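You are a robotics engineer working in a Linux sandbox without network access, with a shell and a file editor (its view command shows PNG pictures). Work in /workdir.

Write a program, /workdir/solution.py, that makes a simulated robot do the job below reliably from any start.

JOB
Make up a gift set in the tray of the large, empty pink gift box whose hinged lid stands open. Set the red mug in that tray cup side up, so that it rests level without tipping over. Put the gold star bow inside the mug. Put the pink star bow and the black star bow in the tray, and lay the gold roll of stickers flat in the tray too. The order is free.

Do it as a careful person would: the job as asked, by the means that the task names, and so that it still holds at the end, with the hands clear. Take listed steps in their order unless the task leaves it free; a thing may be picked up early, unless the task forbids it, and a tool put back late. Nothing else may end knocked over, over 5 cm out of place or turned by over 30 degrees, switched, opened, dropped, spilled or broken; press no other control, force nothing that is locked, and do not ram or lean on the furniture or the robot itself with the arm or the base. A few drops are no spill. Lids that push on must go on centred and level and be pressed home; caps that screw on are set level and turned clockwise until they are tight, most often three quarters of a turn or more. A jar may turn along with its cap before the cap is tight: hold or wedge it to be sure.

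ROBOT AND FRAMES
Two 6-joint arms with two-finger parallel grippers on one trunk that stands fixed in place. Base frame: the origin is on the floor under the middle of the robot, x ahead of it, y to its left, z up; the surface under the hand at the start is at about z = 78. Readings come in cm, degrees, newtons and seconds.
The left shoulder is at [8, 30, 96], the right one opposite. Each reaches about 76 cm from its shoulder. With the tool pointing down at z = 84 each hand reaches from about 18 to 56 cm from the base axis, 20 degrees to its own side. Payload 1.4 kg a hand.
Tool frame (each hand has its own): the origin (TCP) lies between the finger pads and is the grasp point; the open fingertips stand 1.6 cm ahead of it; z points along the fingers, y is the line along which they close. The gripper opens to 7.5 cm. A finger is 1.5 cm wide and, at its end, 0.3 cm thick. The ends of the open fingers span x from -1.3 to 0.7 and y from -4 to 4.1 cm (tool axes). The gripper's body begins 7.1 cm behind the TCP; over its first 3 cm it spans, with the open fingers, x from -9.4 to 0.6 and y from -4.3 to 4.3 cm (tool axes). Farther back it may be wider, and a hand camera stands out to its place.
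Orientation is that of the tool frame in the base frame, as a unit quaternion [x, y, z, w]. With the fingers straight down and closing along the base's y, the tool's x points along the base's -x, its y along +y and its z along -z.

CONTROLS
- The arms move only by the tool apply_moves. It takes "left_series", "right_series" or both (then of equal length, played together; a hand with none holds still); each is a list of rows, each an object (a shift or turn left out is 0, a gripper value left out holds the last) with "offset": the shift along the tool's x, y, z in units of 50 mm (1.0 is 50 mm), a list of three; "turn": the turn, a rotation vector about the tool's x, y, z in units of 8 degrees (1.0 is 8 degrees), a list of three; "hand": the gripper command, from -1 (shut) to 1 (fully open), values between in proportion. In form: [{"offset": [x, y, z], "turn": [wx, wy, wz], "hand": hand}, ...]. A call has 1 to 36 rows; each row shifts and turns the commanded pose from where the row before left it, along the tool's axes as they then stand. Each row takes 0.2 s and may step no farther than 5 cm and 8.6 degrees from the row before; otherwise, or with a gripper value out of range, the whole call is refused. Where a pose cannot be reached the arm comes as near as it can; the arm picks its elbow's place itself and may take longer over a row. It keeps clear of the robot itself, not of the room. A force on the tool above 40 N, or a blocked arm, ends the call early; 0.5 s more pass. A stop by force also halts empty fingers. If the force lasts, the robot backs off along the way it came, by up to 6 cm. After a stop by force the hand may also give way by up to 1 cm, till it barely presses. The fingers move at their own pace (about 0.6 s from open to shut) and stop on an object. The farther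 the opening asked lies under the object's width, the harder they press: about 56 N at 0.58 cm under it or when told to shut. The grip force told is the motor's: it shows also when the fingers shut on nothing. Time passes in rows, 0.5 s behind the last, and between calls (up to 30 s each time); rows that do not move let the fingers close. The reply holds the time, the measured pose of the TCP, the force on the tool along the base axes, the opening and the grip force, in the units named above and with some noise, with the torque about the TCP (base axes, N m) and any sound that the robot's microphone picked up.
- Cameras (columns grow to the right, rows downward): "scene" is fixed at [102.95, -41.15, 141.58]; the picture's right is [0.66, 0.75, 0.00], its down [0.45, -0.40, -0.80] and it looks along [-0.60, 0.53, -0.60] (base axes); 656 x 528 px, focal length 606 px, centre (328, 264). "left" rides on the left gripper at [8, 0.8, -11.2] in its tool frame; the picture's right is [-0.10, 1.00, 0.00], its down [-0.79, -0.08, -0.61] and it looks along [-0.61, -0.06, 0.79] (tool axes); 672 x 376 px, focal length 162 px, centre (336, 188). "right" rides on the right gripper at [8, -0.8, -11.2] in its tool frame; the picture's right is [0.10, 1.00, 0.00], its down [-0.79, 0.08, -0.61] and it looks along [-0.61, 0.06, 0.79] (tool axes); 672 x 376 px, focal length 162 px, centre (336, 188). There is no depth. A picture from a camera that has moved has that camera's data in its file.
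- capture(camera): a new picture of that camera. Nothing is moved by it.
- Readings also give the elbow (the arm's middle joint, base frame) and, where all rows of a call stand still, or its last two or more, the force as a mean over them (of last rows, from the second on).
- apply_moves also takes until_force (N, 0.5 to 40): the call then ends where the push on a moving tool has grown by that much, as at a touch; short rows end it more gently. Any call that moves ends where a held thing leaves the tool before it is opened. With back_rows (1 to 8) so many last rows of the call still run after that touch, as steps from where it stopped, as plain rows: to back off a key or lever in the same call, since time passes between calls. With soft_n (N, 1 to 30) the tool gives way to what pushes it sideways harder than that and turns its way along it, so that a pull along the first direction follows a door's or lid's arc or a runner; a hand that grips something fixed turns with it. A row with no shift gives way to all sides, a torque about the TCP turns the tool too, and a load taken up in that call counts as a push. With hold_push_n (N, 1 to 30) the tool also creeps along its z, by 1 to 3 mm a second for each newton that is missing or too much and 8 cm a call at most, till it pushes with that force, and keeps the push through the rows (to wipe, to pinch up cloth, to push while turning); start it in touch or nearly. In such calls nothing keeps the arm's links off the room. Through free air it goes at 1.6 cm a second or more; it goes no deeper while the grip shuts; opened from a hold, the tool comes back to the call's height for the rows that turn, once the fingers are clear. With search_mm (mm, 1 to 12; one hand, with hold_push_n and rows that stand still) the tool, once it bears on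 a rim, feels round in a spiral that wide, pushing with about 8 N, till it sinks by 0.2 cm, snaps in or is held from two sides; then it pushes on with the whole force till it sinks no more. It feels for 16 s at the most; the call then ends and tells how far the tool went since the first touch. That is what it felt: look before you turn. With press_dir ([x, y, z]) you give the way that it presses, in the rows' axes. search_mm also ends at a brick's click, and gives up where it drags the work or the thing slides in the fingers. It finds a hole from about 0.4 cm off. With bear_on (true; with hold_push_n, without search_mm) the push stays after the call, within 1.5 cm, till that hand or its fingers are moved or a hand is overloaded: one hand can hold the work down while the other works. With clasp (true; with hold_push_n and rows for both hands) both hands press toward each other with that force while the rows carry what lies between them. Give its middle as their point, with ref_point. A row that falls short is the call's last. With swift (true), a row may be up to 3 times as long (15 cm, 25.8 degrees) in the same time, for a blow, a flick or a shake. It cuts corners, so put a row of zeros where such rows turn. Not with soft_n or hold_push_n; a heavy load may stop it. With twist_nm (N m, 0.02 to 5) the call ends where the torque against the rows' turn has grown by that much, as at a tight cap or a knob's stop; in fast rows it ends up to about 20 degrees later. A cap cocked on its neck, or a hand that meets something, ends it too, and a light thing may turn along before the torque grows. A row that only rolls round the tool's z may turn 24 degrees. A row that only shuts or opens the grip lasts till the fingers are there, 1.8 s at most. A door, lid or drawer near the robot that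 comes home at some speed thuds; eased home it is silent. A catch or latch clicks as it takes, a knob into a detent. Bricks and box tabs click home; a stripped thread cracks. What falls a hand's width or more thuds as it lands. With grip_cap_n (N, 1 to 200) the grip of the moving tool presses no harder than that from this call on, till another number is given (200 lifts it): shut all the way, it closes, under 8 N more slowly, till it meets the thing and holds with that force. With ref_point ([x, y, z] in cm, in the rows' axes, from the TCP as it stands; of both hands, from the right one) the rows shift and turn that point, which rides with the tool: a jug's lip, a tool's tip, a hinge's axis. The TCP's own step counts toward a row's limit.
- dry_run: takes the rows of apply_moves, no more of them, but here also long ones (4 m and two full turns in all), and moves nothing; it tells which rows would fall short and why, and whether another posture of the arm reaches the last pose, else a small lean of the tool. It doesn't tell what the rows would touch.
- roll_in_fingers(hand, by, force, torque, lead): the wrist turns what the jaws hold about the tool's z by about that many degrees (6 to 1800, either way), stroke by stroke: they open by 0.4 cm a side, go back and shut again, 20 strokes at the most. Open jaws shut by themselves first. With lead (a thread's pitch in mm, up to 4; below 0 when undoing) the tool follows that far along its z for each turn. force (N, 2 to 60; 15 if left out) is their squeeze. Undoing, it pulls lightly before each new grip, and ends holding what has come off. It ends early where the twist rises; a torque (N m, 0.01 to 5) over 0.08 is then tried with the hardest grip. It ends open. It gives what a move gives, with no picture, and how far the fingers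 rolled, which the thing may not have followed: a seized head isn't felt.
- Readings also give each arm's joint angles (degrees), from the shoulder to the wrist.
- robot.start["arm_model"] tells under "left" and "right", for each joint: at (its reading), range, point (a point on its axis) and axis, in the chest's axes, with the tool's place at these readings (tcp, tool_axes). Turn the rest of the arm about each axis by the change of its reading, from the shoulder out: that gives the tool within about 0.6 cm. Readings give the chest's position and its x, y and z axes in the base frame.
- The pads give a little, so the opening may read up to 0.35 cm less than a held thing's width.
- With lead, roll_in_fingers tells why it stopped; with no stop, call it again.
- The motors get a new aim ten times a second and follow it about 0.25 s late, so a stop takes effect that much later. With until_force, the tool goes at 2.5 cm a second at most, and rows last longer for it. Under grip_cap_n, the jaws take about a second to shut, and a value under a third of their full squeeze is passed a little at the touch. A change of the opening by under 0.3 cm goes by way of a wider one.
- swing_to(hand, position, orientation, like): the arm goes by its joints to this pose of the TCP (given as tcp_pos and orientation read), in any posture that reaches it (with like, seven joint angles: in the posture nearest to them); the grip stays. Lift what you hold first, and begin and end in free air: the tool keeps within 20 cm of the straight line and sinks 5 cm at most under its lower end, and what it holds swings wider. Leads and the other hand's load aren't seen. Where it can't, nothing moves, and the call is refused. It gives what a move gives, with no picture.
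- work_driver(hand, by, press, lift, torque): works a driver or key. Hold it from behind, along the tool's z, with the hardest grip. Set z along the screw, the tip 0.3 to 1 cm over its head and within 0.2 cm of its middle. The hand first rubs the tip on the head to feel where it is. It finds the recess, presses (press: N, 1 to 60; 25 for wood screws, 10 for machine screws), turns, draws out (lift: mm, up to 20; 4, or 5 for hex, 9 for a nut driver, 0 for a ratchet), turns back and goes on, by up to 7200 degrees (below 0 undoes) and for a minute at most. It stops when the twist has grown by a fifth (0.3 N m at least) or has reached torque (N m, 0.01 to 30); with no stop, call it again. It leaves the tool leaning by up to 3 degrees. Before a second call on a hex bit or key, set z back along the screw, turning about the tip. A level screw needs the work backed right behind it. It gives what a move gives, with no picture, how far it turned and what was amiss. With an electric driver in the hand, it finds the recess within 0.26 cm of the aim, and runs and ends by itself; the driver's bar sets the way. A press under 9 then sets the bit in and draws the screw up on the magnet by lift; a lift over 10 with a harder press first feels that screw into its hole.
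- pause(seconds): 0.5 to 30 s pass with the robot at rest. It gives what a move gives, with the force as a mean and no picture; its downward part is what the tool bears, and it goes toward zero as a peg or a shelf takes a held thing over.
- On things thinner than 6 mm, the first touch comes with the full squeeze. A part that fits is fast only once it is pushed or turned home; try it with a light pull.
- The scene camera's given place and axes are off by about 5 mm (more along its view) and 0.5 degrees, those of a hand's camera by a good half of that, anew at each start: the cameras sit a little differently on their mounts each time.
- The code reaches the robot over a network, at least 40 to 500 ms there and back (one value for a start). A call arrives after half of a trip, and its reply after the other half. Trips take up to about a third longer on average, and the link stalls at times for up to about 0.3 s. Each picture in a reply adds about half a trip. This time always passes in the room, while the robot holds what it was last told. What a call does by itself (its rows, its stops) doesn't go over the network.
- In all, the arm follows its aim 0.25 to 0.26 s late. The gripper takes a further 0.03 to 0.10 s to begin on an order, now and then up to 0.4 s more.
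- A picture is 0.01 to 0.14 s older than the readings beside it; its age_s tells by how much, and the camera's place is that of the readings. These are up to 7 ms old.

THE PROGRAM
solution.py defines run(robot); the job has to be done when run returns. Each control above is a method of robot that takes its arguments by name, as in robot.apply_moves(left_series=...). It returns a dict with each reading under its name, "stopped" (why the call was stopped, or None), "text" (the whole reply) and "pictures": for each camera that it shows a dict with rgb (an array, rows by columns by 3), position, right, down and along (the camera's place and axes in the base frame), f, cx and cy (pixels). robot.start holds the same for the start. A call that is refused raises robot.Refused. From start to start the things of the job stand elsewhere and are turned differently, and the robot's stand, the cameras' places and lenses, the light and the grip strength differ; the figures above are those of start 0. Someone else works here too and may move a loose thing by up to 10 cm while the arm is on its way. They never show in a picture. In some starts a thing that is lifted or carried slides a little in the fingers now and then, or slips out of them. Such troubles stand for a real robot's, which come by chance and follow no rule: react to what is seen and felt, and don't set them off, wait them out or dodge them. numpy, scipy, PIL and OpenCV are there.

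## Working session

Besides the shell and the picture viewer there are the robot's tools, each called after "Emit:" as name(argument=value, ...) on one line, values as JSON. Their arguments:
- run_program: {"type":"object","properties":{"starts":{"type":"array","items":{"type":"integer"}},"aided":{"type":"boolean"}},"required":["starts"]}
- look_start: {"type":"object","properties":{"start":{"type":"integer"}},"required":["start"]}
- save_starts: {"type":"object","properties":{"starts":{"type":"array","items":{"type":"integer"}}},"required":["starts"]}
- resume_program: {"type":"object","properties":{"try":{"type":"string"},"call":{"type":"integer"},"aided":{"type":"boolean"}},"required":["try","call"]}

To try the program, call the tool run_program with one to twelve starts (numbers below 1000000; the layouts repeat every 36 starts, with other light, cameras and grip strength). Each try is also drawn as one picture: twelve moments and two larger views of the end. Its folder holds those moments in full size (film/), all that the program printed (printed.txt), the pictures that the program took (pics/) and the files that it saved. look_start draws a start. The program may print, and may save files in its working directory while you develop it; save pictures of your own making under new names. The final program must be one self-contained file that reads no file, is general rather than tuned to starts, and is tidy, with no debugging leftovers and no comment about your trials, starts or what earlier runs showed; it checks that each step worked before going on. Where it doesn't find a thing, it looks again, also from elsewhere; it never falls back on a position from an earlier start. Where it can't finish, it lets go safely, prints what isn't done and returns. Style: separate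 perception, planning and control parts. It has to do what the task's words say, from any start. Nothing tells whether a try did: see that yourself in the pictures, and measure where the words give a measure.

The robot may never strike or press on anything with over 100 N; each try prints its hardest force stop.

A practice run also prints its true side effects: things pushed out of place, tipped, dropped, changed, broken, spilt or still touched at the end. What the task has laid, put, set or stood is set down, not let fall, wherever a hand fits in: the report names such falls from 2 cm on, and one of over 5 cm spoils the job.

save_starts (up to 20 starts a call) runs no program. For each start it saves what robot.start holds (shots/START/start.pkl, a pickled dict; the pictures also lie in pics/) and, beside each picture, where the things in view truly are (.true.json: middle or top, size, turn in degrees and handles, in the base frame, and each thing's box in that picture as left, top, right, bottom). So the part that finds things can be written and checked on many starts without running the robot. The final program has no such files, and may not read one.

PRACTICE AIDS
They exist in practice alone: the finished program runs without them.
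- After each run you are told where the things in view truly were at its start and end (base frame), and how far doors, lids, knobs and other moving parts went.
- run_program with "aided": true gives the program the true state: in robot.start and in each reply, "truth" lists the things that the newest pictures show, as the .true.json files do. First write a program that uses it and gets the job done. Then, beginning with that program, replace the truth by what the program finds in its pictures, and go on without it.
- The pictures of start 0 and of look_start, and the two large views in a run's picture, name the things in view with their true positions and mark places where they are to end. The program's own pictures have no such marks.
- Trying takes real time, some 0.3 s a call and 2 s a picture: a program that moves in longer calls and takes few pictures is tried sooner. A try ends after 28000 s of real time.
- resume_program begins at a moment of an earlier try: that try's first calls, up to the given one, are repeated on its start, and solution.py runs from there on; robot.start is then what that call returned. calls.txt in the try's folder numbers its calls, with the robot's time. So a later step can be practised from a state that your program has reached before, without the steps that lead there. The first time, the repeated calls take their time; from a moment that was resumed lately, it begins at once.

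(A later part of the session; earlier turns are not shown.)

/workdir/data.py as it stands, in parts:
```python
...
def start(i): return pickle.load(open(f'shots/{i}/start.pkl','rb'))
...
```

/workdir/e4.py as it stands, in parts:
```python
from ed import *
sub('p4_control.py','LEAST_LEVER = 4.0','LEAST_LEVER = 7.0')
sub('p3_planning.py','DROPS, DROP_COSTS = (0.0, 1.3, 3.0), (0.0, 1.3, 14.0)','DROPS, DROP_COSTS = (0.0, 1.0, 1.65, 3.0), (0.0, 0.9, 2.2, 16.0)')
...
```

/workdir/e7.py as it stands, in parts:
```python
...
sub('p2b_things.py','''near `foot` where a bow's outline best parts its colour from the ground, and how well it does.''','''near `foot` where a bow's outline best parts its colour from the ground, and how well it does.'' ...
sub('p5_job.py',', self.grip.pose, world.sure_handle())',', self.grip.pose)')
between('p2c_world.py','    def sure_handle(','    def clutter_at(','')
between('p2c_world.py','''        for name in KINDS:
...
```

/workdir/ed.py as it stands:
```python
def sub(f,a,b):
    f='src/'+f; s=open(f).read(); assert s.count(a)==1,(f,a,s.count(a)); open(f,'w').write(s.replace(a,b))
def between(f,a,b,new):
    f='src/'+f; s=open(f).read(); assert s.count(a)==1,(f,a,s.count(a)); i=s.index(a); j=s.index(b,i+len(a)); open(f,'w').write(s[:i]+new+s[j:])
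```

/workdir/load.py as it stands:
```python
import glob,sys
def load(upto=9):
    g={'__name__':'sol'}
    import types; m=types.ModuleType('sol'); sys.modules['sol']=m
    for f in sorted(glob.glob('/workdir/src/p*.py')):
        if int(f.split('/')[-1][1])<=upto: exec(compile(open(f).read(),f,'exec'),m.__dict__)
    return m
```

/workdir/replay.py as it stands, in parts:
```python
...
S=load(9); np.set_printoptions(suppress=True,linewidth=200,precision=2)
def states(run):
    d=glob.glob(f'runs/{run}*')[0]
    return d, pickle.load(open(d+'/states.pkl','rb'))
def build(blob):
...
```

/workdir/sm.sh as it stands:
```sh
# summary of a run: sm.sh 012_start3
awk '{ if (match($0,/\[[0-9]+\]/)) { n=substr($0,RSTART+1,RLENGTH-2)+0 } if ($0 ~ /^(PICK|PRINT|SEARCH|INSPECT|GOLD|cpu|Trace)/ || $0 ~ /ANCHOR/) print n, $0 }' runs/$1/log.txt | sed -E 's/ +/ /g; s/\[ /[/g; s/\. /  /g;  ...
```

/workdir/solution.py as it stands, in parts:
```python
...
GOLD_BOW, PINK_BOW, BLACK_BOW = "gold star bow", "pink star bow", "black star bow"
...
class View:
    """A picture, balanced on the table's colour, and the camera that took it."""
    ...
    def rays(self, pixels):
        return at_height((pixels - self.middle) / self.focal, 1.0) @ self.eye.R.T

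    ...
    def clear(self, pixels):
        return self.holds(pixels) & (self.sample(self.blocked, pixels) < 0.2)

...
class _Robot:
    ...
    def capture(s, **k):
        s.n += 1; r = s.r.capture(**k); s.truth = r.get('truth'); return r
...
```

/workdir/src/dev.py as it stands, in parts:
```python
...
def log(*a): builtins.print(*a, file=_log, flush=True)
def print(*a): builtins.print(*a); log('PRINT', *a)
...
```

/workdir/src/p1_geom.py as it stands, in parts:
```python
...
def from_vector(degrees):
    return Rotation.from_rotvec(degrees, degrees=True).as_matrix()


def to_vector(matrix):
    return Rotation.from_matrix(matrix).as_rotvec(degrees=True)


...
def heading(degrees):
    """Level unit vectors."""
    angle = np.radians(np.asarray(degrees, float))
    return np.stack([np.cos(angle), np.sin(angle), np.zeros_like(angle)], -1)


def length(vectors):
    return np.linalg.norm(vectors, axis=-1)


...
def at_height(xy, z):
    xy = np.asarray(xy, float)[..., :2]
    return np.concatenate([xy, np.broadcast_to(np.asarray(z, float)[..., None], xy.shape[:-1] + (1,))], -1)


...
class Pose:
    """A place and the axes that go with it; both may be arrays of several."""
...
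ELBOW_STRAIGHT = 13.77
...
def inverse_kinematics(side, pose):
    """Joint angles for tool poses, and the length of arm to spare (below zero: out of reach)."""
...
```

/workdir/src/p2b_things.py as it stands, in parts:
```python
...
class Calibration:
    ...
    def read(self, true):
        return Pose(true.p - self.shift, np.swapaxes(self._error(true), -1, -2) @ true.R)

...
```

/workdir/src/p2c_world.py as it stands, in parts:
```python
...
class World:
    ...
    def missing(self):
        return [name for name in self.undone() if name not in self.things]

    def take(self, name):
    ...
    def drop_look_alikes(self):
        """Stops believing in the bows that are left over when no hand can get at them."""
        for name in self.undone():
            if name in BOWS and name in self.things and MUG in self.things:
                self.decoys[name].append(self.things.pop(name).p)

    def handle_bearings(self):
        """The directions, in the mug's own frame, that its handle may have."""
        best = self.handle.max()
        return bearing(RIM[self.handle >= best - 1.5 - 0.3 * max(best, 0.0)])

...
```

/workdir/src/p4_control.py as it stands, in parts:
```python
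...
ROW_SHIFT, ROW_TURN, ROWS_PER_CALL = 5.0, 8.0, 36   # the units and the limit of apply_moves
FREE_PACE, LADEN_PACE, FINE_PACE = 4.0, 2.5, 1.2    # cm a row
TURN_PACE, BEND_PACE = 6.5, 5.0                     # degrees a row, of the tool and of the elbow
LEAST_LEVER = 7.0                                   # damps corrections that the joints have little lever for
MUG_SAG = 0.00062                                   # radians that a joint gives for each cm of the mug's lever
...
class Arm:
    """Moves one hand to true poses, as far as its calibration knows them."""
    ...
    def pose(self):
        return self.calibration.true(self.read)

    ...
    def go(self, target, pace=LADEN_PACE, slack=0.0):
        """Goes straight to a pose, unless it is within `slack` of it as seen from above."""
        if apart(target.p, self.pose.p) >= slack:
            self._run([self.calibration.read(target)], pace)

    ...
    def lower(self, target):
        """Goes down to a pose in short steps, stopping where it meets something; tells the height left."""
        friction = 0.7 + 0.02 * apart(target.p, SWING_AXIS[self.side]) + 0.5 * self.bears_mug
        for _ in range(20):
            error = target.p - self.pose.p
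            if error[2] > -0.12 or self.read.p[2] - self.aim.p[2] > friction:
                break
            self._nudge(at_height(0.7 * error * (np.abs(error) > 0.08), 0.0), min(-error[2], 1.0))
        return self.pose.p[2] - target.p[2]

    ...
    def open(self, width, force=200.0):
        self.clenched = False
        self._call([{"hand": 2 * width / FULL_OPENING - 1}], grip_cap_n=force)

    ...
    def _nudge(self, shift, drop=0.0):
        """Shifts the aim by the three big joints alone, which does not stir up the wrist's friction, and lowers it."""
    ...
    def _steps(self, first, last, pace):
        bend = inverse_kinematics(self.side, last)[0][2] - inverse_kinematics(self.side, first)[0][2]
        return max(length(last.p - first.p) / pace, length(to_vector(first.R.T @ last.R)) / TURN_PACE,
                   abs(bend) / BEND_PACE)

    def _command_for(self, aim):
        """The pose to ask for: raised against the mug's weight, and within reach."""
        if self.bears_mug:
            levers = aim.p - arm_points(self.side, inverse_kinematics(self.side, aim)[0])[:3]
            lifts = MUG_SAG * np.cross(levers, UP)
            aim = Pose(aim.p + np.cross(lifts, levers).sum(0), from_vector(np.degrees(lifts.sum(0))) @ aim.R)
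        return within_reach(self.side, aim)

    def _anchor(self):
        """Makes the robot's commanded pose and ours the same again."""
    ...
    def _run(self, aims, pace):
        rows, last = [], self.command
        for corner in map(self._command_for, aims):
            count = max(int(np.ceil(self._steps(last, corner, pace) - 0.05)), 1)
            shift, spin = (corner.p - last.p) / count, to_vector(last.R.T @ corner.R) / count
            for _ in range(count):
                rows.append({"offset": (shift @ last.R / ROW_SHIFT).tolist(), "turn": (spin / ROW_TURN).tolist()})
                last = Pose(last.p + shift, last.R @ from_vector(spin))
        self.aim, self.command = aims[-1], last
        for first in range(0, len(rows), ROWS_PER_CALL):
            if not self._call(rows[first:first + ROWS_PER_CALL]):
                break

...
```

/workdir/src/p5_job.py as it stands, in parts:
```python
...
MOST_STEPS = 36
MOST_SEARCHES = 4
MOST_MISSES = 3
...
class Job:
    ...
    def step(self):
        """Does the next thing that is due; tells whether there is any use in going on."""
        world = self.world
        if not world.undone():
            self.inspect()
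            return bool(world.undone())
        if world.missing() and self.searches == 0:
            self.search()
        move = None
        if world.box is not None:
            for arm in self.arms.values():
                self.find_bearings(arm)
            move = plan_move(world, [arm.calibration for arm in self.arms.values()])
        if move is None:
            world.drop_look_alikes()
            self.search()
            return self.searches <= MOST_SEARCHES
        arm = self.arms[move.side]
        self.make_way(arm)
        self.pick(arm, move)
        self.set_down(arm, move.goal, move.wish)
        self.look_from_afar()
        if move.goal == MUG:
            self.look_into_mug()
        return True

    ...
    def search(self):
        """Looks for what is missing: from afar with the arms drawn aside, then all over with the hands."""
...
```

```bash
cd /workdir && cat > t_sing2.py <<'E'
from replay import *
import re,os
rows=[]
for d in sorted(glob.glob('runs/03[5-9]_*')+glob.glob('runs/040_*')):
    if not os.path.exists(d+'/states.pkl'): continue
    st=pickle.load(open(d+'/states.pkl','rb')); by={e[0]:e for e in st if e[0]>0}
    ok=[(int(m[0]),m[1]) for m in re.findall(r'LOOK \[(\d+)\] (left|right) True',open(d+'/log.txt').read()) if int(m[0])>0]
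    for side in S.SIDES:
        R=[]
        for n,s in ok:
            if s!=side: continue
            W,A,g=build(by[n][3]); a=A[side]
            j,sp=S.inverse_kinematics(side,a.read); t=a.pose; jt,spt=S.inverse_kinematics(side,S.Pose(a.read.p,t.R))
            R.append((sp,spt,a.calibration.shift@S.heading(j[0]),a.calibration.shift[2],a.calibration.twist[0],W.held==S.MUG,n))
        R=np.array(R)
        if len(R)<4: continue
        base=R[(R[:,5]==0)&(R[:,0]>3)]
        if len(base)<2: continue
        b=np.median(base,0)
        for r in R: rows.append((r[0],r[1],r[2]-b[2],r[3]-b[3],r[4],r[4]-b[4],r[5],r[6],d[5:]))
rows.sort(key=lambda r:min(r[0],r[1]))
for r in rows[:60]: print('read %.2f true %.2f  radial %.1f dz %.1f twist %.1f (%.1f) mug %d [%d] %s'%r)
E
python3 t_sing2.py
```

```text
read 0.73 true -2.29  radial -0.2 dz -2.2 twist 7.9 (2.0) mug 0 [206] 040_start498
read 0.55 true -2.11  radial -0.7 dz -1.7 twist 6.1 (1.6) mug 0 [172] 038_start436
read 0.64 true -1.69  radial -0.2 dz -0.9 twist 6.0 (0.2) mug 1 [261] 040_start534
read 1.15 true -1.57  radial -0.5 dz -0.6 twist 6.2 (0.1) mug 1 [157] 035_start333
read 1.21 true -1.35  radial -0.5 dz -0.2 twist 6.1 (0.2) mug 0 [37] 040_start477
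read 1.11 true -1.21  radial 0.1 dz -1.0 twist 5.3 (0.6) mug 1 [156] 035_start328
read 1.11 true -1.20  radial 0.5 dz -0.8 twist 6.3 (-0.0) mug 0 [209] 035_start354
read 1.03 true -0.82  radial 0.0 dz -0.9 twist 4.5 (0.7) mug 0 [247] 038_start433
read 1.78 true -0.69  radial -0.3 dz -0.1 twist 5.9 (0.1) mug 0 [27] 040_start477
read 0.34 true -0.67  radial -0.6 dz -1.0 twist 2.8 (1.2) mug 0 [162] 035_start375
read 1.73 true -0.61  radial -0.1 dz -0.4 twist 5.9 (0.1) mug 0 [79] 040_start534
read 1.78 true -0.55  radial 0.9 dz -0.7 twist 5.9 (-0.4) mug 0 [73] 035_start354
read 0.56 true -0.55  radial -0.1 dz -0.2 twist 2.6 (0.6) mug 0 [107] 035_start303
read 0.65 true -0.55  radial -0.3 dz -0.6 twist 2.9 (0.3) mug 0 [236] 036_start410
read 2.12 true -0.48  radial 1.1 dz -0.4 twist 6.4 (0.1) mug 0 [140] 035_start354
read 2.06 true -0.46  radial 1.1 dz 0.1 twist 6.2 (-0.1) mug 0 [104] 035_start354
read 0.51 true -0.44  radial 0.1 dz -0.7 twist 2.4 (0.2) mug 1 [157] 040_start482
read 1.97 true -0.43  radial 0.3 dz -1.1 twist 6.3 (0.4) mug 1 [194] 040_start498
read 1.97 true -0.40  radial 0.3 dz -0.6 twist 6.0 (0.1) mug 0 [75] 040_start498
read 0.50 true -0.37  radial 0.2 dz -0.6 twist 2.5 (0.5) mug 0 [169] 035_start303
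read 0.42 true -0.31  radial -0.4 dz -0.6 twist 2.1 (0.5) mug 1 [151] 035_start375
read 0.42 true -0.30  radial 0.1 dz -0.1 twist 2.0 (0.1) mug 0 [194] 040_start485
read 0.49 true -0.28  radial 0.1 dz -0.1 twist 1.8 (-0.1) mug 0 [137] 035_start333
read 0.44 true -0.27  radial 0.4 dz -0.6 twist 1.6 (0.2) mug 0 [199] 038_start435
read 1.94 true -0.25  radial 0.2 dz -0.3 twist 5.6 (-0.3) mug 0 [137] 040_start498
read 0.50 true -0.24  radial 0.5 dz -0.3 twist 1.7 (0.4) mug 0 [162] 037_start423
read 1.95 true -0.22  radial 0.4 dz -0.3 twist 5.8 (-0.1) mug 0 [106] 040_start498
read 1.94 true -0.21  radial -0.2 dz -0.4 twist 5.7 (-0.1) mug 0 [111] 040_start534
read 1.53 true -0.20  radial 0.2 dz -0.4 twist 4.1 (0.0) mug 0 [100] 036_start397
read 0.57 true -0.19  radial -0.4 dz -0.4 twist 1.6 (-0.6) mug 0 [214] 040_start477
read 1.71 true -0.19  radial 0.5 dz -1.2 twist 4.8 (0.2) mug 0 [194] 038_start429
read 0.42 true -0.15  radial 0.2 dz -0.6 twist 2.1 (1.1) mug 0 [189] 037_start418
read 0.77 true -0.14  radial -0.3 dz -0.3 twist 2.2 (0.1) mug 0 [99] 040_start483
read 2.49 true -0.13  radial -0.1 dz -0.5 twist 6.0 (-0.1) mug 0 [144] 035_start333
read 1.71 true -0.12  radial 0.0 dz 0.0 twist 4.5 (-0.2) mug 0 [38] 038_start429
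read 0.82 true -0.11  radial -0.6 dz -0.2 twist 2.2 (0.0) mug 0 [144] 040_start477
read 0.71 true -0.11  radial -0.5 dz -0.5 twist 2.4 (-0.0) mug 1 [188] 036_start410
read 0.45 true -0.09  radial -0.1 dz -0.1 twist 1.2 (-0.5) mug 0 [130] 036_start408
read 1.82 true -0.08  radial 0.4 dz 0.1 twist 4.5 (0.1) mug 0 [153] 037_start421
read 1.88 true -0.06  radial 0.4 dz -0.1 twist 4.6 (0.2) mug 0 [64] 037_start421
read 1.98 true -0.04  radial -0.5 dz -0.3 twist 4.8 (0.1) mug 0 [108] 035_start328
read 2.56 true -0.01  radial -0.2 dz -0.4 twist 5.9 (-0.2) mug 0 [146] 035_start333
read 0.54 true -0.01  radial 0.1 dz -0.7 twist 2.0 (1.0) mug 1 [175] 037_start418
read 2.55 true 0.00  radial -0.1 dz -0.3 twist 6.0 (-0.0) mug 0 [28] 035_start333
read 1.56 true 0.01  radial -0.2 dz 0.0 twist 3.8 (-0.1) mug 0 [73] 038_start433
read 1.24 true 0.01  radial -0.5 dz 0.0 twist 3.0 (0.5) mug 0 [105] 036_start396
read 2.20 true 0.01  radial -0.2 dz -0.3 twist 5.6 (-0.2) mug 0 [148] 040_start534
read 0.61 true 0.02  radial -0.2 dz 0.4 twist 2.1 (0.1) mug 0 [267] 038_start434
read 1.74 true 0.03  radial 0.3 dz 0.1 twist 4.2 (0.2) mug 0 [70] 036_start397
read 0.76 true 0.04  radial 0.1 dz -0.1 twist 1.5 (-0.4) mug 0 [212] 035_start333
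read 1.95 true 0.05  radial -0.2 dz -0.6 twist 4.4 (-0.1) mug 1 [160] 038_start436
read 0.74 true 0.05  radial -0.4 dz 0.1 twist 1.5 (-0.2) mug 0 [128] 036_start398
read 1.96 true 0.06  radial 0.6 dz -0.4 twist 4.7 (0.3) mug 0 [93] 037_start421
read 0.67 true 0.07  radial 0.0 dz 0.3 twist 1.9 (0.6) mug 1 [189] 038_start433
read 1.85 true 0.09  radial -0.2 dz -0.3 twist 4.1 (0.3) mug 0 [105] 038_start433
read 0.97 true 0.10  radial 0.2 dz 0.4 twist 2.0 (1.0) mug 0 [99] 040_start471
read 0.89 true 0.11  radial 0.0 dz -0.5 twist 2.0 (0.4) mug 0 [188] 036_start409
read 2.44 true 0.17  radial -0.2 dz 0.1 twist 5.7 (-0.1) mug 0 [137] 040_start534
read 0.80 true 0.18  radial 0.4 dz -0.6 twist 1.4 (-0.4) mug 0 [228] 035_start327
read 0.55 true 0.18  radial 0.0 dz -0.3 twist 0.9 (-0.2) mug 0 [214] 040_start471
```

```bash
cd /workdir && grep -n "met something" runs/040_start534/log.txt; n=$(grep -n "met something" runs/040_start534/log.txt | head -1 | cut -d: -f1); sed -n "$((n-32)),$((n+3))p" runs/040_start534/log.txt | cut -c1-210
```

```text
283:PRINT Setback: the red mug met something on its way down
     truth mug[47.1 21.1 82.7] star[ 75.5 -25.   79.2] star[ 71.4 -19.   79.2] seal[ 73.5 -11.7  79.8]
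  [199] t314.8 r rows 2 at [44.08 24.14 90.49] [33. 59. -1.] lag [ 0.19 -0.17 -1.01] [-0.3  1.  -0.5  0.8  0.6  0.3] F [ 5.  9. -1.] w 3.19 g 0.1 
  [200] t315.9 r rows 1 at [44.07 24.31 90.31] [32. 60. -0.] lag [ 0.18 -0.    0.01] [-0.2  0.3 -0.8  0.8  0.4  0.2] F [4. 7. 0.] w 3.19 g 0.0 
LOOK [201] right True twist [ 6.7  0.2 -3.4] shift [ 2.18  0.   -1.92] | gold r[ 73.9 -11.7] pink s[ 74.2 -24.8] black [ 72.1 -19.2] red mu[46.3 21.5] h2
     truth mug[47.1 21.1 82.7]<tool [ 6.1 -4.2  4.6]> star[ 75.5 -25.   79.2] star[ 71.4 -19.   79.2] seal[ 73.5 -11.7  79.8]
  [202] t317.9 r rows 1 at [43.82 24.17 89.62] [33. 59. -1.] lag [ 0.15 -0.18 -1.04] [-0.3  0.9 -0.   0.1  0.5  0.3] F [-1. -2. -0.] w 3.19 g 0.0 
  [203] t318.9 r rows 1 at [43.85 24.27 90.22] [32. 60. -0.] lag [ 0.2  -0.24 -1.3 ] [-0.3  1.   0.5 -0.5  0.4  0.3] F [ 3.  4. -1.] w 3.19 g 0.1 
  [204] t320.2 r rows 1 at [43.7  24.31 90.51] [32. 60. -0.] lag [ 0.09 -0.26 -1.46] [-0.3  1.   0.4  0.1  0.5  0.3] F [-2. -3. -2.] w 3.19 g 0.1 
  settled 3 err [0.1  0.02 0.35] rot 0.8
  [205] t321.2 r rows 1 at [43.79 24.54 90.75] [31. 61.  1.] lag [ 0.12 -0.03 -0.22] [-0.2  0.4 -0.6  0.7  0.4  0.3] F [0. 3. 1.] w 3.19 g 0.0 
  [206] t322.3 r rows 1 at [43.74 24.53 90.38] [31. 61.  1.] lag [0.06 0.09 0.41] [-0.1 -0.1 -0.8  0.8  0.3  0.3] F [2. 3. 2.] w 3.19 g 0.0 
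  [207] t323.3 r rows 1 at [43.72 24.46 89.88] [30. 62.  2.] lag [0.03 0.15 0.92] [ 0.  -0.6 -0.5  0.5  0.1  0.2] F [1. 3. 2.] w 3.19 g 0.1 
  [208] t324.4 r rows 1 at [43.76 24.33 88.94] [30. 62.  2.] lag [0.06 0.1  0.98] [-0.  -0.8 -0.3  0.3  0.2  0.2] F [0. 1. 3.] w 3.19 g 0.0 
  [209] t325.4 r rows 1 at [43.76 24.29 87.98] [30. 62.  2.] lag [0.06 0.06 1.02] [-0.  -1.   0.   0.1  0.1  0.2] F [0. 0. 2.] w 3.19 g 0.1 
  lowered 5 err [ 0.04  0.04 -0.08] rot 2.1
  [210] t326.8 r rows 1 at [43.84 24.26 88.03] [30. 62.  2.] lag [0.14 0.03 1.07] [-0.1 -1.  -0.1  0.1 -0.1  0.2] F [-0. -0.  1.] w 0.69 g 50.9 
  [211] t327.8 r rows 1 at [43.84 24.26 88.03] [30. 62.  2.] lag [0.14 0.03 1.07] [-0.1 -1.  -0.1  0.1 -0.1  0.2] F [-0. -1.  2.] w 0.69 g 51.0 
  [212] t330.1 r rows 7 at [43.81 24.03 90.38] [33. 59. -1.] lag [-0.03 -0.23 -0.61] [-0.2  0.4 -0.3  1.3  0.5  0.2] F [-0.  0. -6.] w 0.69 g 50.7 
  [213] t331.3 r rows 2 at [43.65 24.2  93.48] [33. 59. -1.] lag [-0.25 -0.11 -0.52] [0.1 0.2 0.  1.  0.4 0.1] F [-2. -5. -6.] w 0.69 g 50.7 
SET tray [72.44 -1.96 78.3 ]
LOOK [214] right True twist [ 6.9  0.4 -3.5] shift [ 2.28 -0.01 -2.18] grip [ 7.84 -3.7   5.03] up [0.04 0.04 1.  ] | gold r[ 73.9 -11.7] pink s[ 74.2 -24.8] black [ 72.1 -19.2] h2
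     truth mug[46.2 20.6 88.1]tilt3<tool [ 4.3 -4.3  2.8]> star[ 75.5 -25.   79.2] star[ 71.4 -19.   79.2] seal[ 73.5 -11.7  79.8]
  [215] t339.2 r rows 28 at [69.03  0.11 96.79] [39. 61.  3.] lag [-0.35 -0.13  0.4 ] [-0.1 -0.1 -1.9  3.4 -0.  -1.4] F [13.  6. -1.] w 0.69 g 51.2 
LOOK [217] right True twist [ 6.2  0.1 -2.9] shift [ 1.64  0.41 -2.71] grip [ 7.84 -3.7   5.03] up [ 0.02 -0.    1.  ] | gold r[ 73.9 -11.7] pink s[ 74.2 -24.8] black [ 72.1 -19.2] h2
     truth mug[70.8 -1.9 91.4]<tool [ 4.  -3.6  2.3]> star[ 75.5 -25.   79.2] star[ 71.4 -19.   79.2] seal[ 73.5 -11.7  79.8]
  [218] t342.6 r rows 2 at [68.87  0.35 98.28] [42. 62.  1.] lag [-0.51  0.11  1.89] [ 0.3 -1.8 -0.6  1.8 -0.4 -1. ] F [-17.  -7.  -6.] w 0.69 g 50.9 
  [219] t344.0 r rows 3 at [69.2   0.38 91.6 ] [41. 62.  2.] lag [-0.18  0.14  2.01] [ 0.2 -1.3 -2.2  3.6 -0.4 -1.1] F [ 3.  2. -0.] w 0.69 g 51.1 
  [220] t345.3 r rows 2 at [69.33  0.26 90.34] [41. 61.  2.] lag [-0.16  0.19  2.13] [ 0.2 -1.6 -1.5  2.7 -0.2 -0.9] F [-2. -0. -2.] w 0.69 g 50.8 
  settled 1 err [ 0.05 -0.02 -0.75] rot 1.2
  [221] t346.3 r rows 1 at [69.51  0.31 89.7 ] [41. 62.  2.] lag [0.02 0.24 2.49] [ 0.2 -1.7 -1.9  2.8 -0.4 -0.9] F [ 2. -0.  0.] w 0.69 g 51.5 
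  [222] t347.3 r rows 1 at [69.63  0.32 88.82] [41. 62.  1.] lag [0.22 0.25 2.62] [ 0.1 -1.6 -2.   2.3 -0.2 -0.8] F [ 5.  2. -1.] w 0.69 g 50.8 
  lowered 2 err [-0.25 -0.08 -1.23] rot 0.7
PRINT Setback: the red mug met something on its way down
RECOVER ['red mug'] set()
  [223] t349.0 r rows 4 at [69.57  0.25 93.62] [39. 61.  3.] lag [-0.06 -0.07 -0.38] [-0.   0.7 -1.4  1.9 -0.2 -0.7] F [-1. -1. -6.] w 0.69 g 50.8 
SET table None
```

```bash
cd /workdir && sed -n "284,345p" runs/040_start534/log.txt | grep -v "^     truth" | cut -c1-190; ./sm.sh 040_start534 | uniq -f1
```

```text
RECOVER ['red mug'] set()
  [223] t349.0 r rows 4 at [69.57  0.25 93.62] [39. 61.  3.] lag [-0.06 -0.07 -0.38] [-0.   0.7 -1.4  1.9 -0.2 -0.7] F [-1. -1. -6.] w 0.69 g 50.8 
SET table None
LOOK [224] right True twist [ 6.1 -0.2 -3. ] shift [ 1.79  0.42 -2.74] grip [ 7.84 -3.7   5.03] up [ 0.03 -0.01  1.  ] | gold r[ 73.9 -11.7] pink s[ 74.2 -24.8] black [ 72.1 -19.2] h2
  [225] t356.8 r rows 29 at [57.09  8.62 92.75] [34. 61.  1.] lag [-0.24 -0.05  1.25] [-0.1 -1.4 -1.   2.8  0.7 -0.1] F [3. 1. 0.] w 0.69 g 51.0 
LOOK [227] right True twist [ 6.1 -0.2 -2.9] shift [ 2.64  0.23 -2.82] grip [ 7.84 -3.7   5.03] up [0.01 0.   1.  ] | gold r[ 73.9 -11.7] pink s[ 74.2 -24.8] black [ 72.1 -19.2] h2
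  [228] t359.9 r rows 1 at [57.28  8.55 90.75] [34. 62.  0.] lag [-0.05 -0.12  1.46] [-0.2 -1.6 -1.3  3.2  0.8  0.1] F [ 0. -1.  1.] w 0.69 g 51.0 
  [229] t361.1 r rows 1 at [57.25  8.69 89.44] [33. 61.  1.] lag [-0.1  -0.06  1.15] [-0.1 -1.3 -0.8  2.4  0.3 -0.3] F [-6. -6. -2.] w 0.69 g 51.3 
  settled 1 err [ 0.08 -0.02 -0.15] rot 1.3
  [230] t362.1 r rows 1 at [57.38  8.82 88.75] [33. 61.  1.] lag [-0.02  0.07  1.46] [-0.  -1.4 -1.3  2.9  0.2 -0.4] F [ 1.  1. -1.] w 0.69 g 50.5 
  [231] t363.2 r rows 1 at [57.43  8.71 87.7 ] [33. 61.  1.] lag [0.02 0.06 1.41] [-0.1 -1.4 -1.2  2.8  0.3 -0.4] F [ 0. -0. -0.] w 0.69 g 50.9 
  [232] t364.2 r rows 1 at [57.38  8.69 87.27] [33. 61.  1.] lag [0.03 0.04 1.4 ] [-0.1 -1.5 -1.1  2.7  0.3 -0.4] F [2. 1. 0.] w 0.69 g 50.8 
  lowered 3 err [-0.05 -0.02  0.02] rot 1.1
  [233] t366.2 r rows 5 at [57.31  8.72 87.02] [33. 61.  1.] lag [-0.04  0.07  0.35] [-0.  -0.4 -0.2  0.5  0.3 -0.4] F [-4. -3.  2.] w 0.68 g 51.1 
  [234] t367.5 r rows 1 at [57.3   8.73 87.05] [33. 61.  1.] lag [-0.05  0.08  0.38] [ 0.  -0.4 -0.2  0.6  0.1 -0.4] F [-1. -1.  0.] w 2.39 g 0.1 
  [235] t368.9 r rows 3 at [57.23  8.65 88.72] [34. 60.  1.] lag [-0.07 -0.08 -1.24] [-0.   1.1  0.5 -0.8  0.  -0. ] F [-0.  0. -2.] w 2.39 g 0.1 
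  [236] t370.1 r rows 2 at [57.23  8.59 93.  ] [34. 61.  0.] lag [-0.1  -0.08 -1.  ] [-0.1  0.7  0.4 -0.   0.3 -0.1] F [-0. -0. -4.] w 2.39 g 0.0 
LOOK [237] right True twist [ 6.  -0.5 -2.9] shift [ 2.65  0.44 -2.78] | gold r[ 73.9 -11.7] pink s[ 74.2 -24.8] black [ 72.1 -19.2] red mu[59.6  6. ] h2
LOOK [238] scene None | gold r[ 73.9 -11.7] pink s[ 74.2 -24.8] black [ 72.1 -19.2] red mu[59.6  6. ] h3
PICK red mug right [34. 60.  0.] rim 1 -> tray [73.94 -2.02 78.3 ] cost 4.1
  [239] t374.0 r rows 1 at [57.28  8.74 93.05] [34. 61. -0.] lag [-0.06 -0.14 -0.99] [-0.1  0.7  0.4 -0.   0.2 -0.1] F [ 1.  1. -2.] w 3.19 g 0.0 
  [240] t375.4 r rows 1 at [57.14  8.85 92.57] [34. 61.  0.] lag [0.2  0.15 1.07] [ 0.1 -0.6 -0.5 -0.1 -0.3  0. ] F [-4. -3.  1.] w 3.19 g 0.1 
LOOK [242] right True twist [ 5.2 -2.2 -3.6] shift [ 1.63  1.79 -3.56] | gold r[ 73.9 -11.7] pink s[ 74.2 -24.8] black [ 72.1 -19.2] red mu[58.5  7.4] h4
  [243] t378.4 r rows 1 at [55.77 10.2  90.55] [33. 60.  1.] lag [-0.11  0.06  0.35] [ 0.2 -0.5  0.3 -0.2 -0.2 -0.2] F [-5. -4.  0.] w 3.19 g 0.1 
LOOK [244] right True twist [ 4.9 -2.2 -3.7] shift [ 1.47  2.17 -3.66] | gold r[ 73.9 -11.7] pink s[ 74.2 -24.8] black [ 72.1 -19.2] red mu[58.6  7.6] h3
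  [245] t380.4 r rows 1 at [55.96 10.21 90.09] [33. 60.  1.] lag [-0.1  -0.03  0.28] [ 0.  -0.5  0.5 -0.4  0.  -0. ] F [-6. -4. -0.] w 3.19 g 0.1 
  settled 1 err [-0.    0.12 -0.04] rot 0.7
  [246] t381.4 r rows 1 at [56.16 10.37 89.62] [32. 60.  2.] lag [0.11 0.05 0.81] [-0.1 -0.6 -0.7  0.8  0.1 -0.1] F [1. 1. 3.] w 3.19 g 0.0 
  [247] t382.5 r rows 1 at [56.07 10.44 88.57] [33. 60.  1.] lag [0.15 0.11 0.76] [-0.  -0.4 -0.7  0.7  0.1 -0.1] F [0. 1. 2.] w 3.19 g 0.2 
  [248] t383.5 r rows 1 at [55.95 10.33 87.57] [33. 60.  1.] lag [0.1  0.06 0.77] [-0.  -0.6 -0.4  0.4  0.1 -0.1] F [0. 0. 2.] w 3.19 g 0.0 
  [249] t384.6 r rows 1 at [56.01 10.37 87.18] [33. 60.  1.] lag [0.16 0.1  0.86] [-0.  -0.6 -0.6  0.5  0.  -0.1] F [2. 2. 1.] w 3.19 g 0.1 
  lowered 4 err [-0.05 -0.04 -0.1 ] rot 0.8
  [250] t386.0 r rows 1 at [55.94 10.38 87.06] [33. 60.  1.] lag [0.09 0.11 0.74] [ 0.1 -0.6 -0.4  0.3 -0.1  0. ] F [-2. -0.  1.] w 0.33 g 50.1 
  [251] t387.0 r rows 1 at [55.95 10.38 87.06] [33. 60.  1.] lag [0.1  0.11 0.74] [ 0.  -0.5 -0.4  0.3 -0.1  0. ] F [-2. -0.  1.] w 0.32 g 51.0 
  [252] t388.4 r rows 1 at [55.99 10.36 87.07] [33. 61.  1.] lag [0.14 0.09 0.75] [ 0.  -0.5 -0.3  0.  -0.1  0. ] F [1. 0. 1.] w 3.23 g 0.1 
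  [253] t389.4 r rows 1 at [55.99 10.4  86.61] [33. 61.  1.] lag [0.14 0.13 0.68] [ 0.1 -0.4 -0.3 -0.1 -0.1 -0. ] F [-1. -1.  3.] w 3.23 g 0.1 
  lowered 1 err [-0.03 -0.07  0.07] rot 0.8
  [254] t391.1 r rows 1 at [56.01 10.36 86.57] [33. 61.  1.] lag [0.16 0.09 0.64] [ 0.  -0.4 -0.1 -0.4 -0.2 -0.1] F [-0. -0.  1.] w 0.56 g 51.0 
  [255] t392.1 r rows 1 at [56.01 10.36 86.57] [33. 61.  1.] lag [0.16 0.09 0.64] [ 0.  -0.4 -0.1 -0.4 -0.2 -0.1] F [-1.  1.  1.] w 0.56 g 50.5 
  [256] t394.4 r rows 7 at [55.81 10.34 88.73] [33. 58.  1.] lag [-0.2  -0.02 -0.8 ] [ 0.1  0.8 -1.2  2.4 -0.  -0.4] F [-0. -0. -7.] w 0.56 g 51.4 
  [257] t395.6 r rows 2 at [55.76 10.08 93.57] [33. 58.  1.] lag [-0.13 -0.06 -0.43] [ 0.   0.5 -1.   2.  -0.  -0.4] F [ 1.  2. -6.] w 0.56 g 50.5 
SET tray [73.94 -2.02 78.3 ]
LOOK [258] right True twist [ 6.3 -0.8 -3.2] shift [ 2.55  0.84 -2.86] grip [ 7.94 -3.7   5.76] up [0.03 0.   1.  ] | gold r[ 73.9 -11.7] pink s[ 74.2 -24.8] black [ 72.1 -19.2] h3
  [259] t402.0 r rows 21 at [69.72 -0.1  96.8 ] [39. 56.  3.] lag [-1.07 -0.28 -0.08] [ 0.1 -2.8  3.9  1.  -0.4 -1.1] F [-10.  -3.  -6.] w 0.54 g 51.0 
  [260] ANCHOR moved [0.35 0.11 1.5 ] None
LOOK [261] right True twist [ 6.  -0.2 -3.1] shift [ 1.07  0.33 -2.83] grip [ 7.94 -3.7   5.76] up [ 0.01 -0.02  1.  ] | gold r[ 73.9 -11.7] pink s[ 74.2 -24.8] black [ 72.1 -19.2] h3
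  [262] t405.3 r rows 1 at [69.8  -0.29 98.86] [41. 62.  1.] lag [-0.67 -0.11  1.76] [ 0.1 -1.7 -1.   2.8 -0.1 -0.5] F [-7. -3. -3.] w 0.57 g 51.0 
  [263] t407.0 r rows 4 at [70.25 -0.03 88.57] [39. 60.  4.] lag [-0.22  0.15 -1.73] [ 0.2  2.7 -3.6  4.1 -0.1 -0.6] F [18.  7. -4.] w 0.6 g 51.2 
  [264] t408.0 r rows 1 at [70.37 -0.11 91.09] [41. 61.  2.] lag [-0.32  0.22 -0.41] [ 0.3  1.1 -3.1  4.2 -0.1 -0.5] F [ 3.  2. -4.] w 0.6 g 50.8 
  [265] t409.0 r rows 1 at [70.47 -0.08 91.03] [40. 62.  2.] lag [-0.29  0.34  0.08] [ 0.4  0.5 -2.3  3.1 -0.2 -0.8] F [-1.  0. -3.] w 0.6 g 51.1 
  settled 2 err [-0.   -0.1  -0.73] rot 1.1
  [266] t410.1 r rows 1 at [70.39 -0.3  89.6 ] [40. 61.  2.] lag [-0.38  0.19 -0.35] [ 0.3  0.4 -1.5  2.9 -0.3 -0.7] F [ 7.  2. -2.] w 0.6 g 50.9 
  [267] t411.1 r rows 1 at [70.36 -0.23 88.84] [40. 62.  2.] lag [-0.4   0.18 -0.11] [ 0.3  0.2 -1.5  3.1 -0.2 -0.7] F [ 2.  2. -3.] w 0.6 g 51.4 
  [268] t412.1 r rows 1 at [70.48 -0.26 88.83] [40. 62.  2.] lag [-0.34  0.16  0.42] [ 0.2 -0.3 -1.4  3.  -0.2 -0.7] F [ 5.  2. -2.] w 0.6 g 51.1 
6 PICK gold star bow left [-5 40 0] rim 0 -> red mug [73.78 23.6 88 ] cost 1.4
46 GOLD True 2.7
49 PICK gold roll of stickers right [-9 45 0] rim 0 -> tray [74.36 -11.38 79.3 ] cost 3.5
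80 PICK pink star bow right [61 40 -0] rim 0 -> tray [74.62 -24.95 78.3 ] cost 3.3
112 PICK black star bow right [56 35 0] rim 0 -> tray [71.89 -19.14 79.3 ] cost 4.3
150 PICK red mug left [-6 55 -0] rim 1 -> table [48 21 78] cost 7.6
193 PICK red mug right [31 60 0] rim 1 -> tray [72.44 -1.96 78.3 ] cost 4.4
222 PRINT Setback: the red mug met something on its way down
238 PICK red mug right [34 60 0] rim 1 -> tray [73.94 -2.02 78.3 ] cost 4.1
260 [260] ANCHOR moved [0.35 0.11 1.5 ] None
278 INSPECT [] set()
279 GOLD True 7.9
284 PRINT The gift set is made up.
284 cpu 54.728267046999996
```

```bash
cd /workdir && grep -n "def between\|def blend\|def along\|def interp\|class Pose" -A32 src/p1_geom.py | sed -n 1,75p; grep -n "def plan_travel" -A75 src/p3_planning.py
```

```text
70:class Pose:
71-    """A place and the axes that go with it; both may be arrays of several."""
72-    p: np.ndarray
73-    R: np.ndarray
74-
75-    def __getitem__(self, index):
76-        return Pose(self.p[index], self.R[index])
77-
78-    def __matmul__(self, other):
79-        """A pose given in this frame, in the base frame."""
80-        return Pose(self.p + (self.R @ other.p[..., None])[..., 0], self.R @ other.R)
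81-
82-    def inverse(self):
83-        return Pose(-self.p @ self.R, self.R.T)
84-
85-    def shifted(self, shift):
86-        p = self.p + shift
87-        return Pose(p, np.broadcast_to(self.R, p.shape + (3,)))
88-
89-    def outward(self, points):
90-        """Points given in this frame, in the base frame."""
91-        points = np.asarray(points, float)
92-        if points.ndim == 1:
93-            return self.p + self.R @ points
94-        return self.p[..., None, :] + points @ np.swapaxes(self.R, -1, -2)
95-
96-    def inward(self, points):
97-        """Points given in the base frame, in this (single) frame."""
98-        return (points - self.p) @ self.R
99-
100-
101-def box_slabs():
102-    """The box's walls, lid and flap in its own frame, each as (frame, half sizes)."""
443:def plan_travel(world, calibration, start, goal, spheres):
444-    """A way from one raised pose to another that swings round the shoulder and rises as it must; or None.
445-
446-    It keeps its distance also where the hand hangs under it, and all the more the farther it is from its ends.
447-    """
448-    side, axis = calibration.side, SWING_AXIS[calibration.side]
449-    ends = []
450-    for pose in (start, goal):
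451-        swing, (yaw, tilt, bank) = bearing(pose.p - axis), tool_angles(pose.R)
452-        ends.append([swing, apart(pose.p, axis), pose.p[2], wrap(yaw - swing), tilt, bank])
453-    progress = np.linspace(0.0, 1.0, 61)
454-    best, best_cost = None, np.inf
455-    for height, ease, pull in grid((0.0, 95.0, 98.0, 101.0), (0.1, 0.35), (0.0, 6.0, -6.0)):
456-        middle = np.minimum(ramp(progress, 0.0, ease), ramp(progress, 1.0, 1.0 - ease))
457-        along = ramp(progress, 0.1, 0.9) if height and ease < 0.2 else progress
458-        swing, radius, z, yaw, tilt, bank = (ends[0] + along[:, None] * np.subtract(ends[1], ends[0])).T
459-        z = z + middle * np.maximum(height - z, 0.0)
460-        radius = radius - pull * np.sin(np.pi * along)
461-        path = Pose(at_height(axis + radius[:, None] * heading(swing), z), tool_axes(swing + yaw, tilt, bank))
462-        read = within_reach(side, calibration.read(path))
463-        path = Pose(read.p + calibration.shift, path.R)
464-        gap, low = (clearance(world, path.shifted(-drop * UP), spheres, (world.held,)) for drop in (0.0, TRAIL))
465-        if gap.min() < min(0.5, gap[0] - 0.1, gap[-1] - 0.1):
466-            continue
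467-        gap = np.minimum(gap, low)
468-        wanted = np.minimum(gap[0] + 0.3 * apart(path.p, start.p), gap[-1] + 0.3 * apart(path.p, goal.p))
469-        cost = (10.0 * (np.minimum(wanted, 2.0) - gap).max() + 10.0 * (ramp(gap, 3.0, 0.0) ** 2).mean()
470-                + np.minimum(reach_cost(calibration, path[4:-4]), 20.0).mean()
471-                + 0.02 * length(np.diff(path.p, axis=0)).sum())
472-        if cost < best_cost:
473-            best, best_cost = path, cost
474-    return best
475-
476-
477-def plan_journey(world, calibration, start, goal, spheres):
478-    """One free way to a raised pose, or two by way of a pose high in front of the shoulder; or none."""
479-    path = plan_travel(world, calibration, start, goal, spheres)
480-    if path is not None:
481-        return [path]
482-    via = raised_pose(calibration.side, 0.0, 36.0, 0.0, tool_angles(start.R)[1]).shifted(4.0 * UP)
483-    paths = [plan_travel(world, calibration, *ends, spheres) for ends in ((start, via), (via, goal))]
484-    return [] if any(path is None for path in paths) else paths
485-
486-
487-def outward(side, swing):
488-    """A swing counted away from the robot's middle, as a bearing."""
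489-    return swing if side == "left" else -swing
490-
491-
492-def raised_pose(side, swing, radius, yaw, tilt):
493-    """The hand well over all things, at a bearing and a distance from its shoulder."""
494-    return Pose(at_height(SWING_AXIS[side] + radius * heading(swing), 97.0), tool_axes(swing + yaw, tilt))
495-
496-
497-def plan_viewpoint(world, calibration, point, most_slant):
498-    """The cost and the pose of having the hand's camera look down on a point.
499-
500-    For a far point the hand is rolled, so that the long side of the picture reaches back under it.
501-    """
502-    swing = bearing(point - SWING_AXIS[calibration.side])
503-    ahead, z, yaw, tilt, roll = grid(np.arange(-24.0, 1.0, 2.0), np.arange(92.0, 117.0, 4.0), YAWS, TILTS,
504-                                     (-90.0, 0.0, 90.0)).T
505-    axes = tool_axes(swing + yaw, tilt) @ turn(2, roll)
506-    places = point + ahead[:, None] * heading(swing) - axes @ calibration.mount.p
507-    poses = Pose(at_height(places, z), axes)
508-    eyes = poses @ calibration.mount
509-    sight = point - eyes.p
510-    right, down, along = np.einsum("nij,ni->jn", eyes.R, sight)
511-    in_view = (np.abs(right) < 1.55 * along) & (np.abs(down + 0.58 * along) < 0.33 * along)
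512-    slant = np.degrees(np.arctan2(length(sight[:, :2]), -sight[:, 2]))
513-    cost = (slant / 12) ** 2 + ((sight[:, 2] + 22.0) / 10) ** 2 + (right / np.maximum(along, 1.0)) ** 2
514-    cost[~in_view | (slant > most_slant)] = np.inf
515-    cost += reach_cost(calibration, poses) + 0.5 * (yaw / 60) ** 2 + np.abs(roll) / 90
516-    alive = np.isfinite(cost)
517-    if alive.any():
518-        cost[alive] += gap_cost(clearance(world, poses[alive], gripper_spheres(FULL_OPENING)) - 2.0)
```

```bash
cd /workdir && rm -rf src_bak11 && cp -r src src_bak11 && python3 - <<'E'
from ed import sub
sub('p4_control.py','''LEAST_LEVER = 7.0 ''','''EASY_BEND = 50.0                                    # under which the hand strays unless the elbow goes slower
LEAST_LEVER = 7.0 ''')
sub('p4_control.py','''        bend = inverse_kinematics(self.side, last)[0][2] - inverse_kinematics(self.side, first)[0][2]
        return max(length(last.p - first.p) / pace, length(to_vector(first.R.T @ last.R)) / TURN_PACE,
                   abs(bend) / BEND_PACE)
''','''        """How many rows a short way should take."""
        before, after = (inverse_kinematics(self.side, pose)[0][..., 2] - ELBOW_STRAIGHT for pose in (first, last))
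        bend_pace = BEND_PACE * np.clip(before * after / EASY_BEND ** 2, 0.1, 1.0)
        spin = length(to_vector(np.swapaxes(first.R, -1, -2) @ last.R))
        return np.max([length(last.p - first.p) / pace, spin / TURN_PACE, np.abs(after - before) / bend_pace], 0)
''')
sub('p4_control.py','''        rows, last = [], self.command
        for corner in map(self._command_for, aims):
            count = max(int(np.ceil(self._steps(last, corner, pace) - 0.05)), 1)
            shift, spin = (corner.p - last.p) / count, to_vector(last.R.T @ corner.R) / count
            for _ in range(count):
                rows.append({"offset": (shift @ last.R / ROW_SHIFT).tolist(), "turn": (spin / ROW_TURN).tolist()})
                last = Pose(last.p + shift, last.R @ from_vector(spin))
''','''        rows, last = [], self.command
        for corner in map(self._command_for, aims):
            for shift, spin in self._split(last, corner, pace):
                rows.append({"offset": (shift @ last.R / ROW_SHIFT).tolist(), "turn": (spin / ROW_TURN).tolist()})
                last = Pose(last.p + shift, last.R @ from_vector(spin))
''')
sub('p4_control.py','''    def _command_for(self, aim):''','''    def _split(self, first, last, pace):
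        """The shift and the turn of each row of a straight way."""
        shift, spin = last.p - first.p, to_vector(first.R.T @ last.R)
        shares = np.linspace(0.0, 1.0, 25)
        line = Pose(first.p + np.outer(shares, shift), first.R @ from_vector(np.outer(shares, spin)))
        steps = np.r_[0.0, np.cumsum(self._steps(line[:-1], line[1:], pace))]
        count = max(int(np.ceil(steps[-1] - 0.05)), 1)
        ends = np.interp(np.linspace(0.0, steps[-1], count + 1), steps, shares)
        return [(share * shift, share * spin) for share in np.diff(ends)]

    def _command_for(self, aim):''')
sub('p4_control.py','''        for _ in range(20):
            error = target.p - self.pose.p
            if error[2] > -0.12 or self.read.p[2] - self.aim.p[2] > friction:
                break
            self._nudge(at_height(0.7 * error * (np.abs(error) > 0.08), 0.0), min(-error[2], 1.0))
''','''        sinking = True
        for _ in range(20):
            error, height = target.p - self.pose.p, self.read.p[2]
            if error[2] > -0.12 or height - self.aim.p[2] > friction + 0.6 * sinking:
                break
            drop = min(-error[2], 1.0)
            self._nudge(at_height(0.7 * error * (np.abs(error) > 0.08), 0.0), drop)
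            sinking = height - self.read.p[2] > 0.7 * drop
''')
sub('p5_job.py','''            world.drop_look_alikes()
            self.search()
            return''','''            world.drop_look_alikes()
            self.search()
            world.reconsider_decoys()
            return''')
sub('p5_job.py','MOST_SEARCHES = 4','MOST_SEARCHES = 5')
sub('p2c_world.py','''    def handle_bearings(self):''','''    def reconsider_decoys(self):
        """Gives what has been ruled out another chance, for things that are found nowhere else."""
        for name in self.missing():
            self.decoys[name].clear()

    def handle_bearings(self):''')
E
sed -n 1,68p src/p1_geom.py | grep -n "def to_vector\|def from_vector" -A4
cat src/p*.py > solution.py && cat >> solution.py <<'E'
def bow(h):
    v=View(h)
    m=(v.member[GOLD_BOW]>.5); m[:, :300]=0; m[:,400:]=0; m[200:]=0
    ys,xs=np.nonzero(m); c=np.array([(xs.min()+xs.max())/2,(ys.min()+ys.max())/2]); w=xs.max()-xs.min()+1
    return c,w,np.round(v.eye.p+v.rays(c)*162*5.1/w,1)
def run(robot):
    robot.start.setdefault('pictures',{})
    robot.start['pictures']['right']=robot.capture(camera='right')['pictures']['right']
    arm=Arm(robot,'right'); arm.aim=arm.command=Pose(arm.read.p-[0.16,-0.12,0.67],arm.read.R); arm._anchor()
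    top=arm.aim
    low=Pose(np.array([64.2,4.86,83.6]),arm.read.R)
    for goal in (low,top,low):
        print(len(arm._split(arm.command,goal,LADEN_PACE)),'rows')
        arm.go(goal)
        rs=[robot.capture(camera='right') for k in range(9)]
        for r in rs[::2]:
            h=r['pictures']['right']; print(h['position'],*bow(h))
E
```

```text
19:def from_vector(degrees):
20-    return Rotation.from_rotvec(degrees, degrees=True).as_matrix()
21-
22-
23:def to_vector(matrix):
24-    return Rotation.from_matrix(matrix).as_rotvec(degrees=True)
25-
26-
27-def wrap(degrees):
```

Emit:
resume_program(try="040_start472", call=12, aided=true)

```text
start 472: the program ran to its end; ended at 41 s after 32 calls; force stops 0; side effects: none; picture: runs/043_start472/film.png
truly, at the start (base frame, cm): mug middle [67.0, -20.1, 82.7], turned 64.0 degrees; pink large magnetic gift box tray top [51.6, -57.3, 78.2], turned -137.0 degrees; star bow middle [64.1, 3.0, 78.9], turned -150.0 degrees; star bow middle [58.0, -26.6, 78.9], turned -50.0 degrees; star bow middle [37.7, -14.2, 78.9], turned -1.0 degrees; seal sticker roll middle [26.7, -44.5, 79.5], turned 52.0 degrees; black rag middle [34.9, -32.1, 78.2]; cord offcut middle [17.6, -48.7, 78.2]; large magnetic gift box middle [51.6, -57.3, 81.5], turned -137.0 degrees
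truly, at the end (base frame, cm): mug middle [67.0, -20.1, 82.7], turned 64.0 degrees; pink large magnetic gift box tray top [51.6, -57.3, 78.2], turned -137.0 degrees; star bow middle [64.1, 3.0, 78.9], turned -150.0 degrees; star bow middle [58.0, -26.6, 78.9], turned -50.0 degrees; star bow middle [37.7, -14.2, 78.9], turned -1.0 degrees; seal sticker roll middle [26.7, -44.5, 79.5], turned 52.0 degrees; ribbon spool middle [93.3, -2.8, 79.4], turned 151.0 degrees; sliding gift box middle [103.2, 9.9, 80.2], turned 135.0 degrees
truly, parts that move: pink large magnetic gift box lid turns from 0 (shut) to 125 (open) degrees: 125 at the start, 125 to 125 on the way, 125 at the end
14 rows
[52.62 -1.92 85.41] [348.5 143. ] 60 [64.   5.7 81.1]
[52.62 -1.92 85.41] [348.5 142.5] 60 [64.   5.7 81. ]
[52.62 -1.92 85.41] [348.5 142.5] 60 [64.   5.7 81. ]
[52.63 -1.92 85.41] [348.5 143. ] 60 [64.   5.7 81.1]
[52.63 -1.92 85.41] [348.5 142.5] 60 [64.   5.7 81. ]
14 rows
[49.49 -3.81 91.86] [348.  101.5] 45 [64.3  5.8 80.9]
[49.48 -3.81 91.84] [348. 102.] 45 [64.3  5.9 80.9]
[49.48 -3.81 91.84] [348.  101.5] 45 [64.3  5.8 80.9]
[49.48 -3.81 91.84] [348.  101.5] 45 [64.3  5.8 80.9]
[49.48 -3.81 91.84] [348. 102.] 45 [64.3  5.9 80.9]
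14 rows
[52.61 -1.86 85.26] [347.5 144.5] 60 [64.   5.7 81. ]
[52.6  -1.84 85.29] [347.5 144. ] 60 [64.   5.7 81. ]
[52.6  -1.84 85.29] [347.5 144. ] 60 [64.   5.7 81. ]
[52.61 -1.84 85.29] [347.5 144. ] 60 [64.   5.7 81. ]
[52.61 -1.84 85.29] [347.5 144. ] 60 [64.   5.7 81. ]
```

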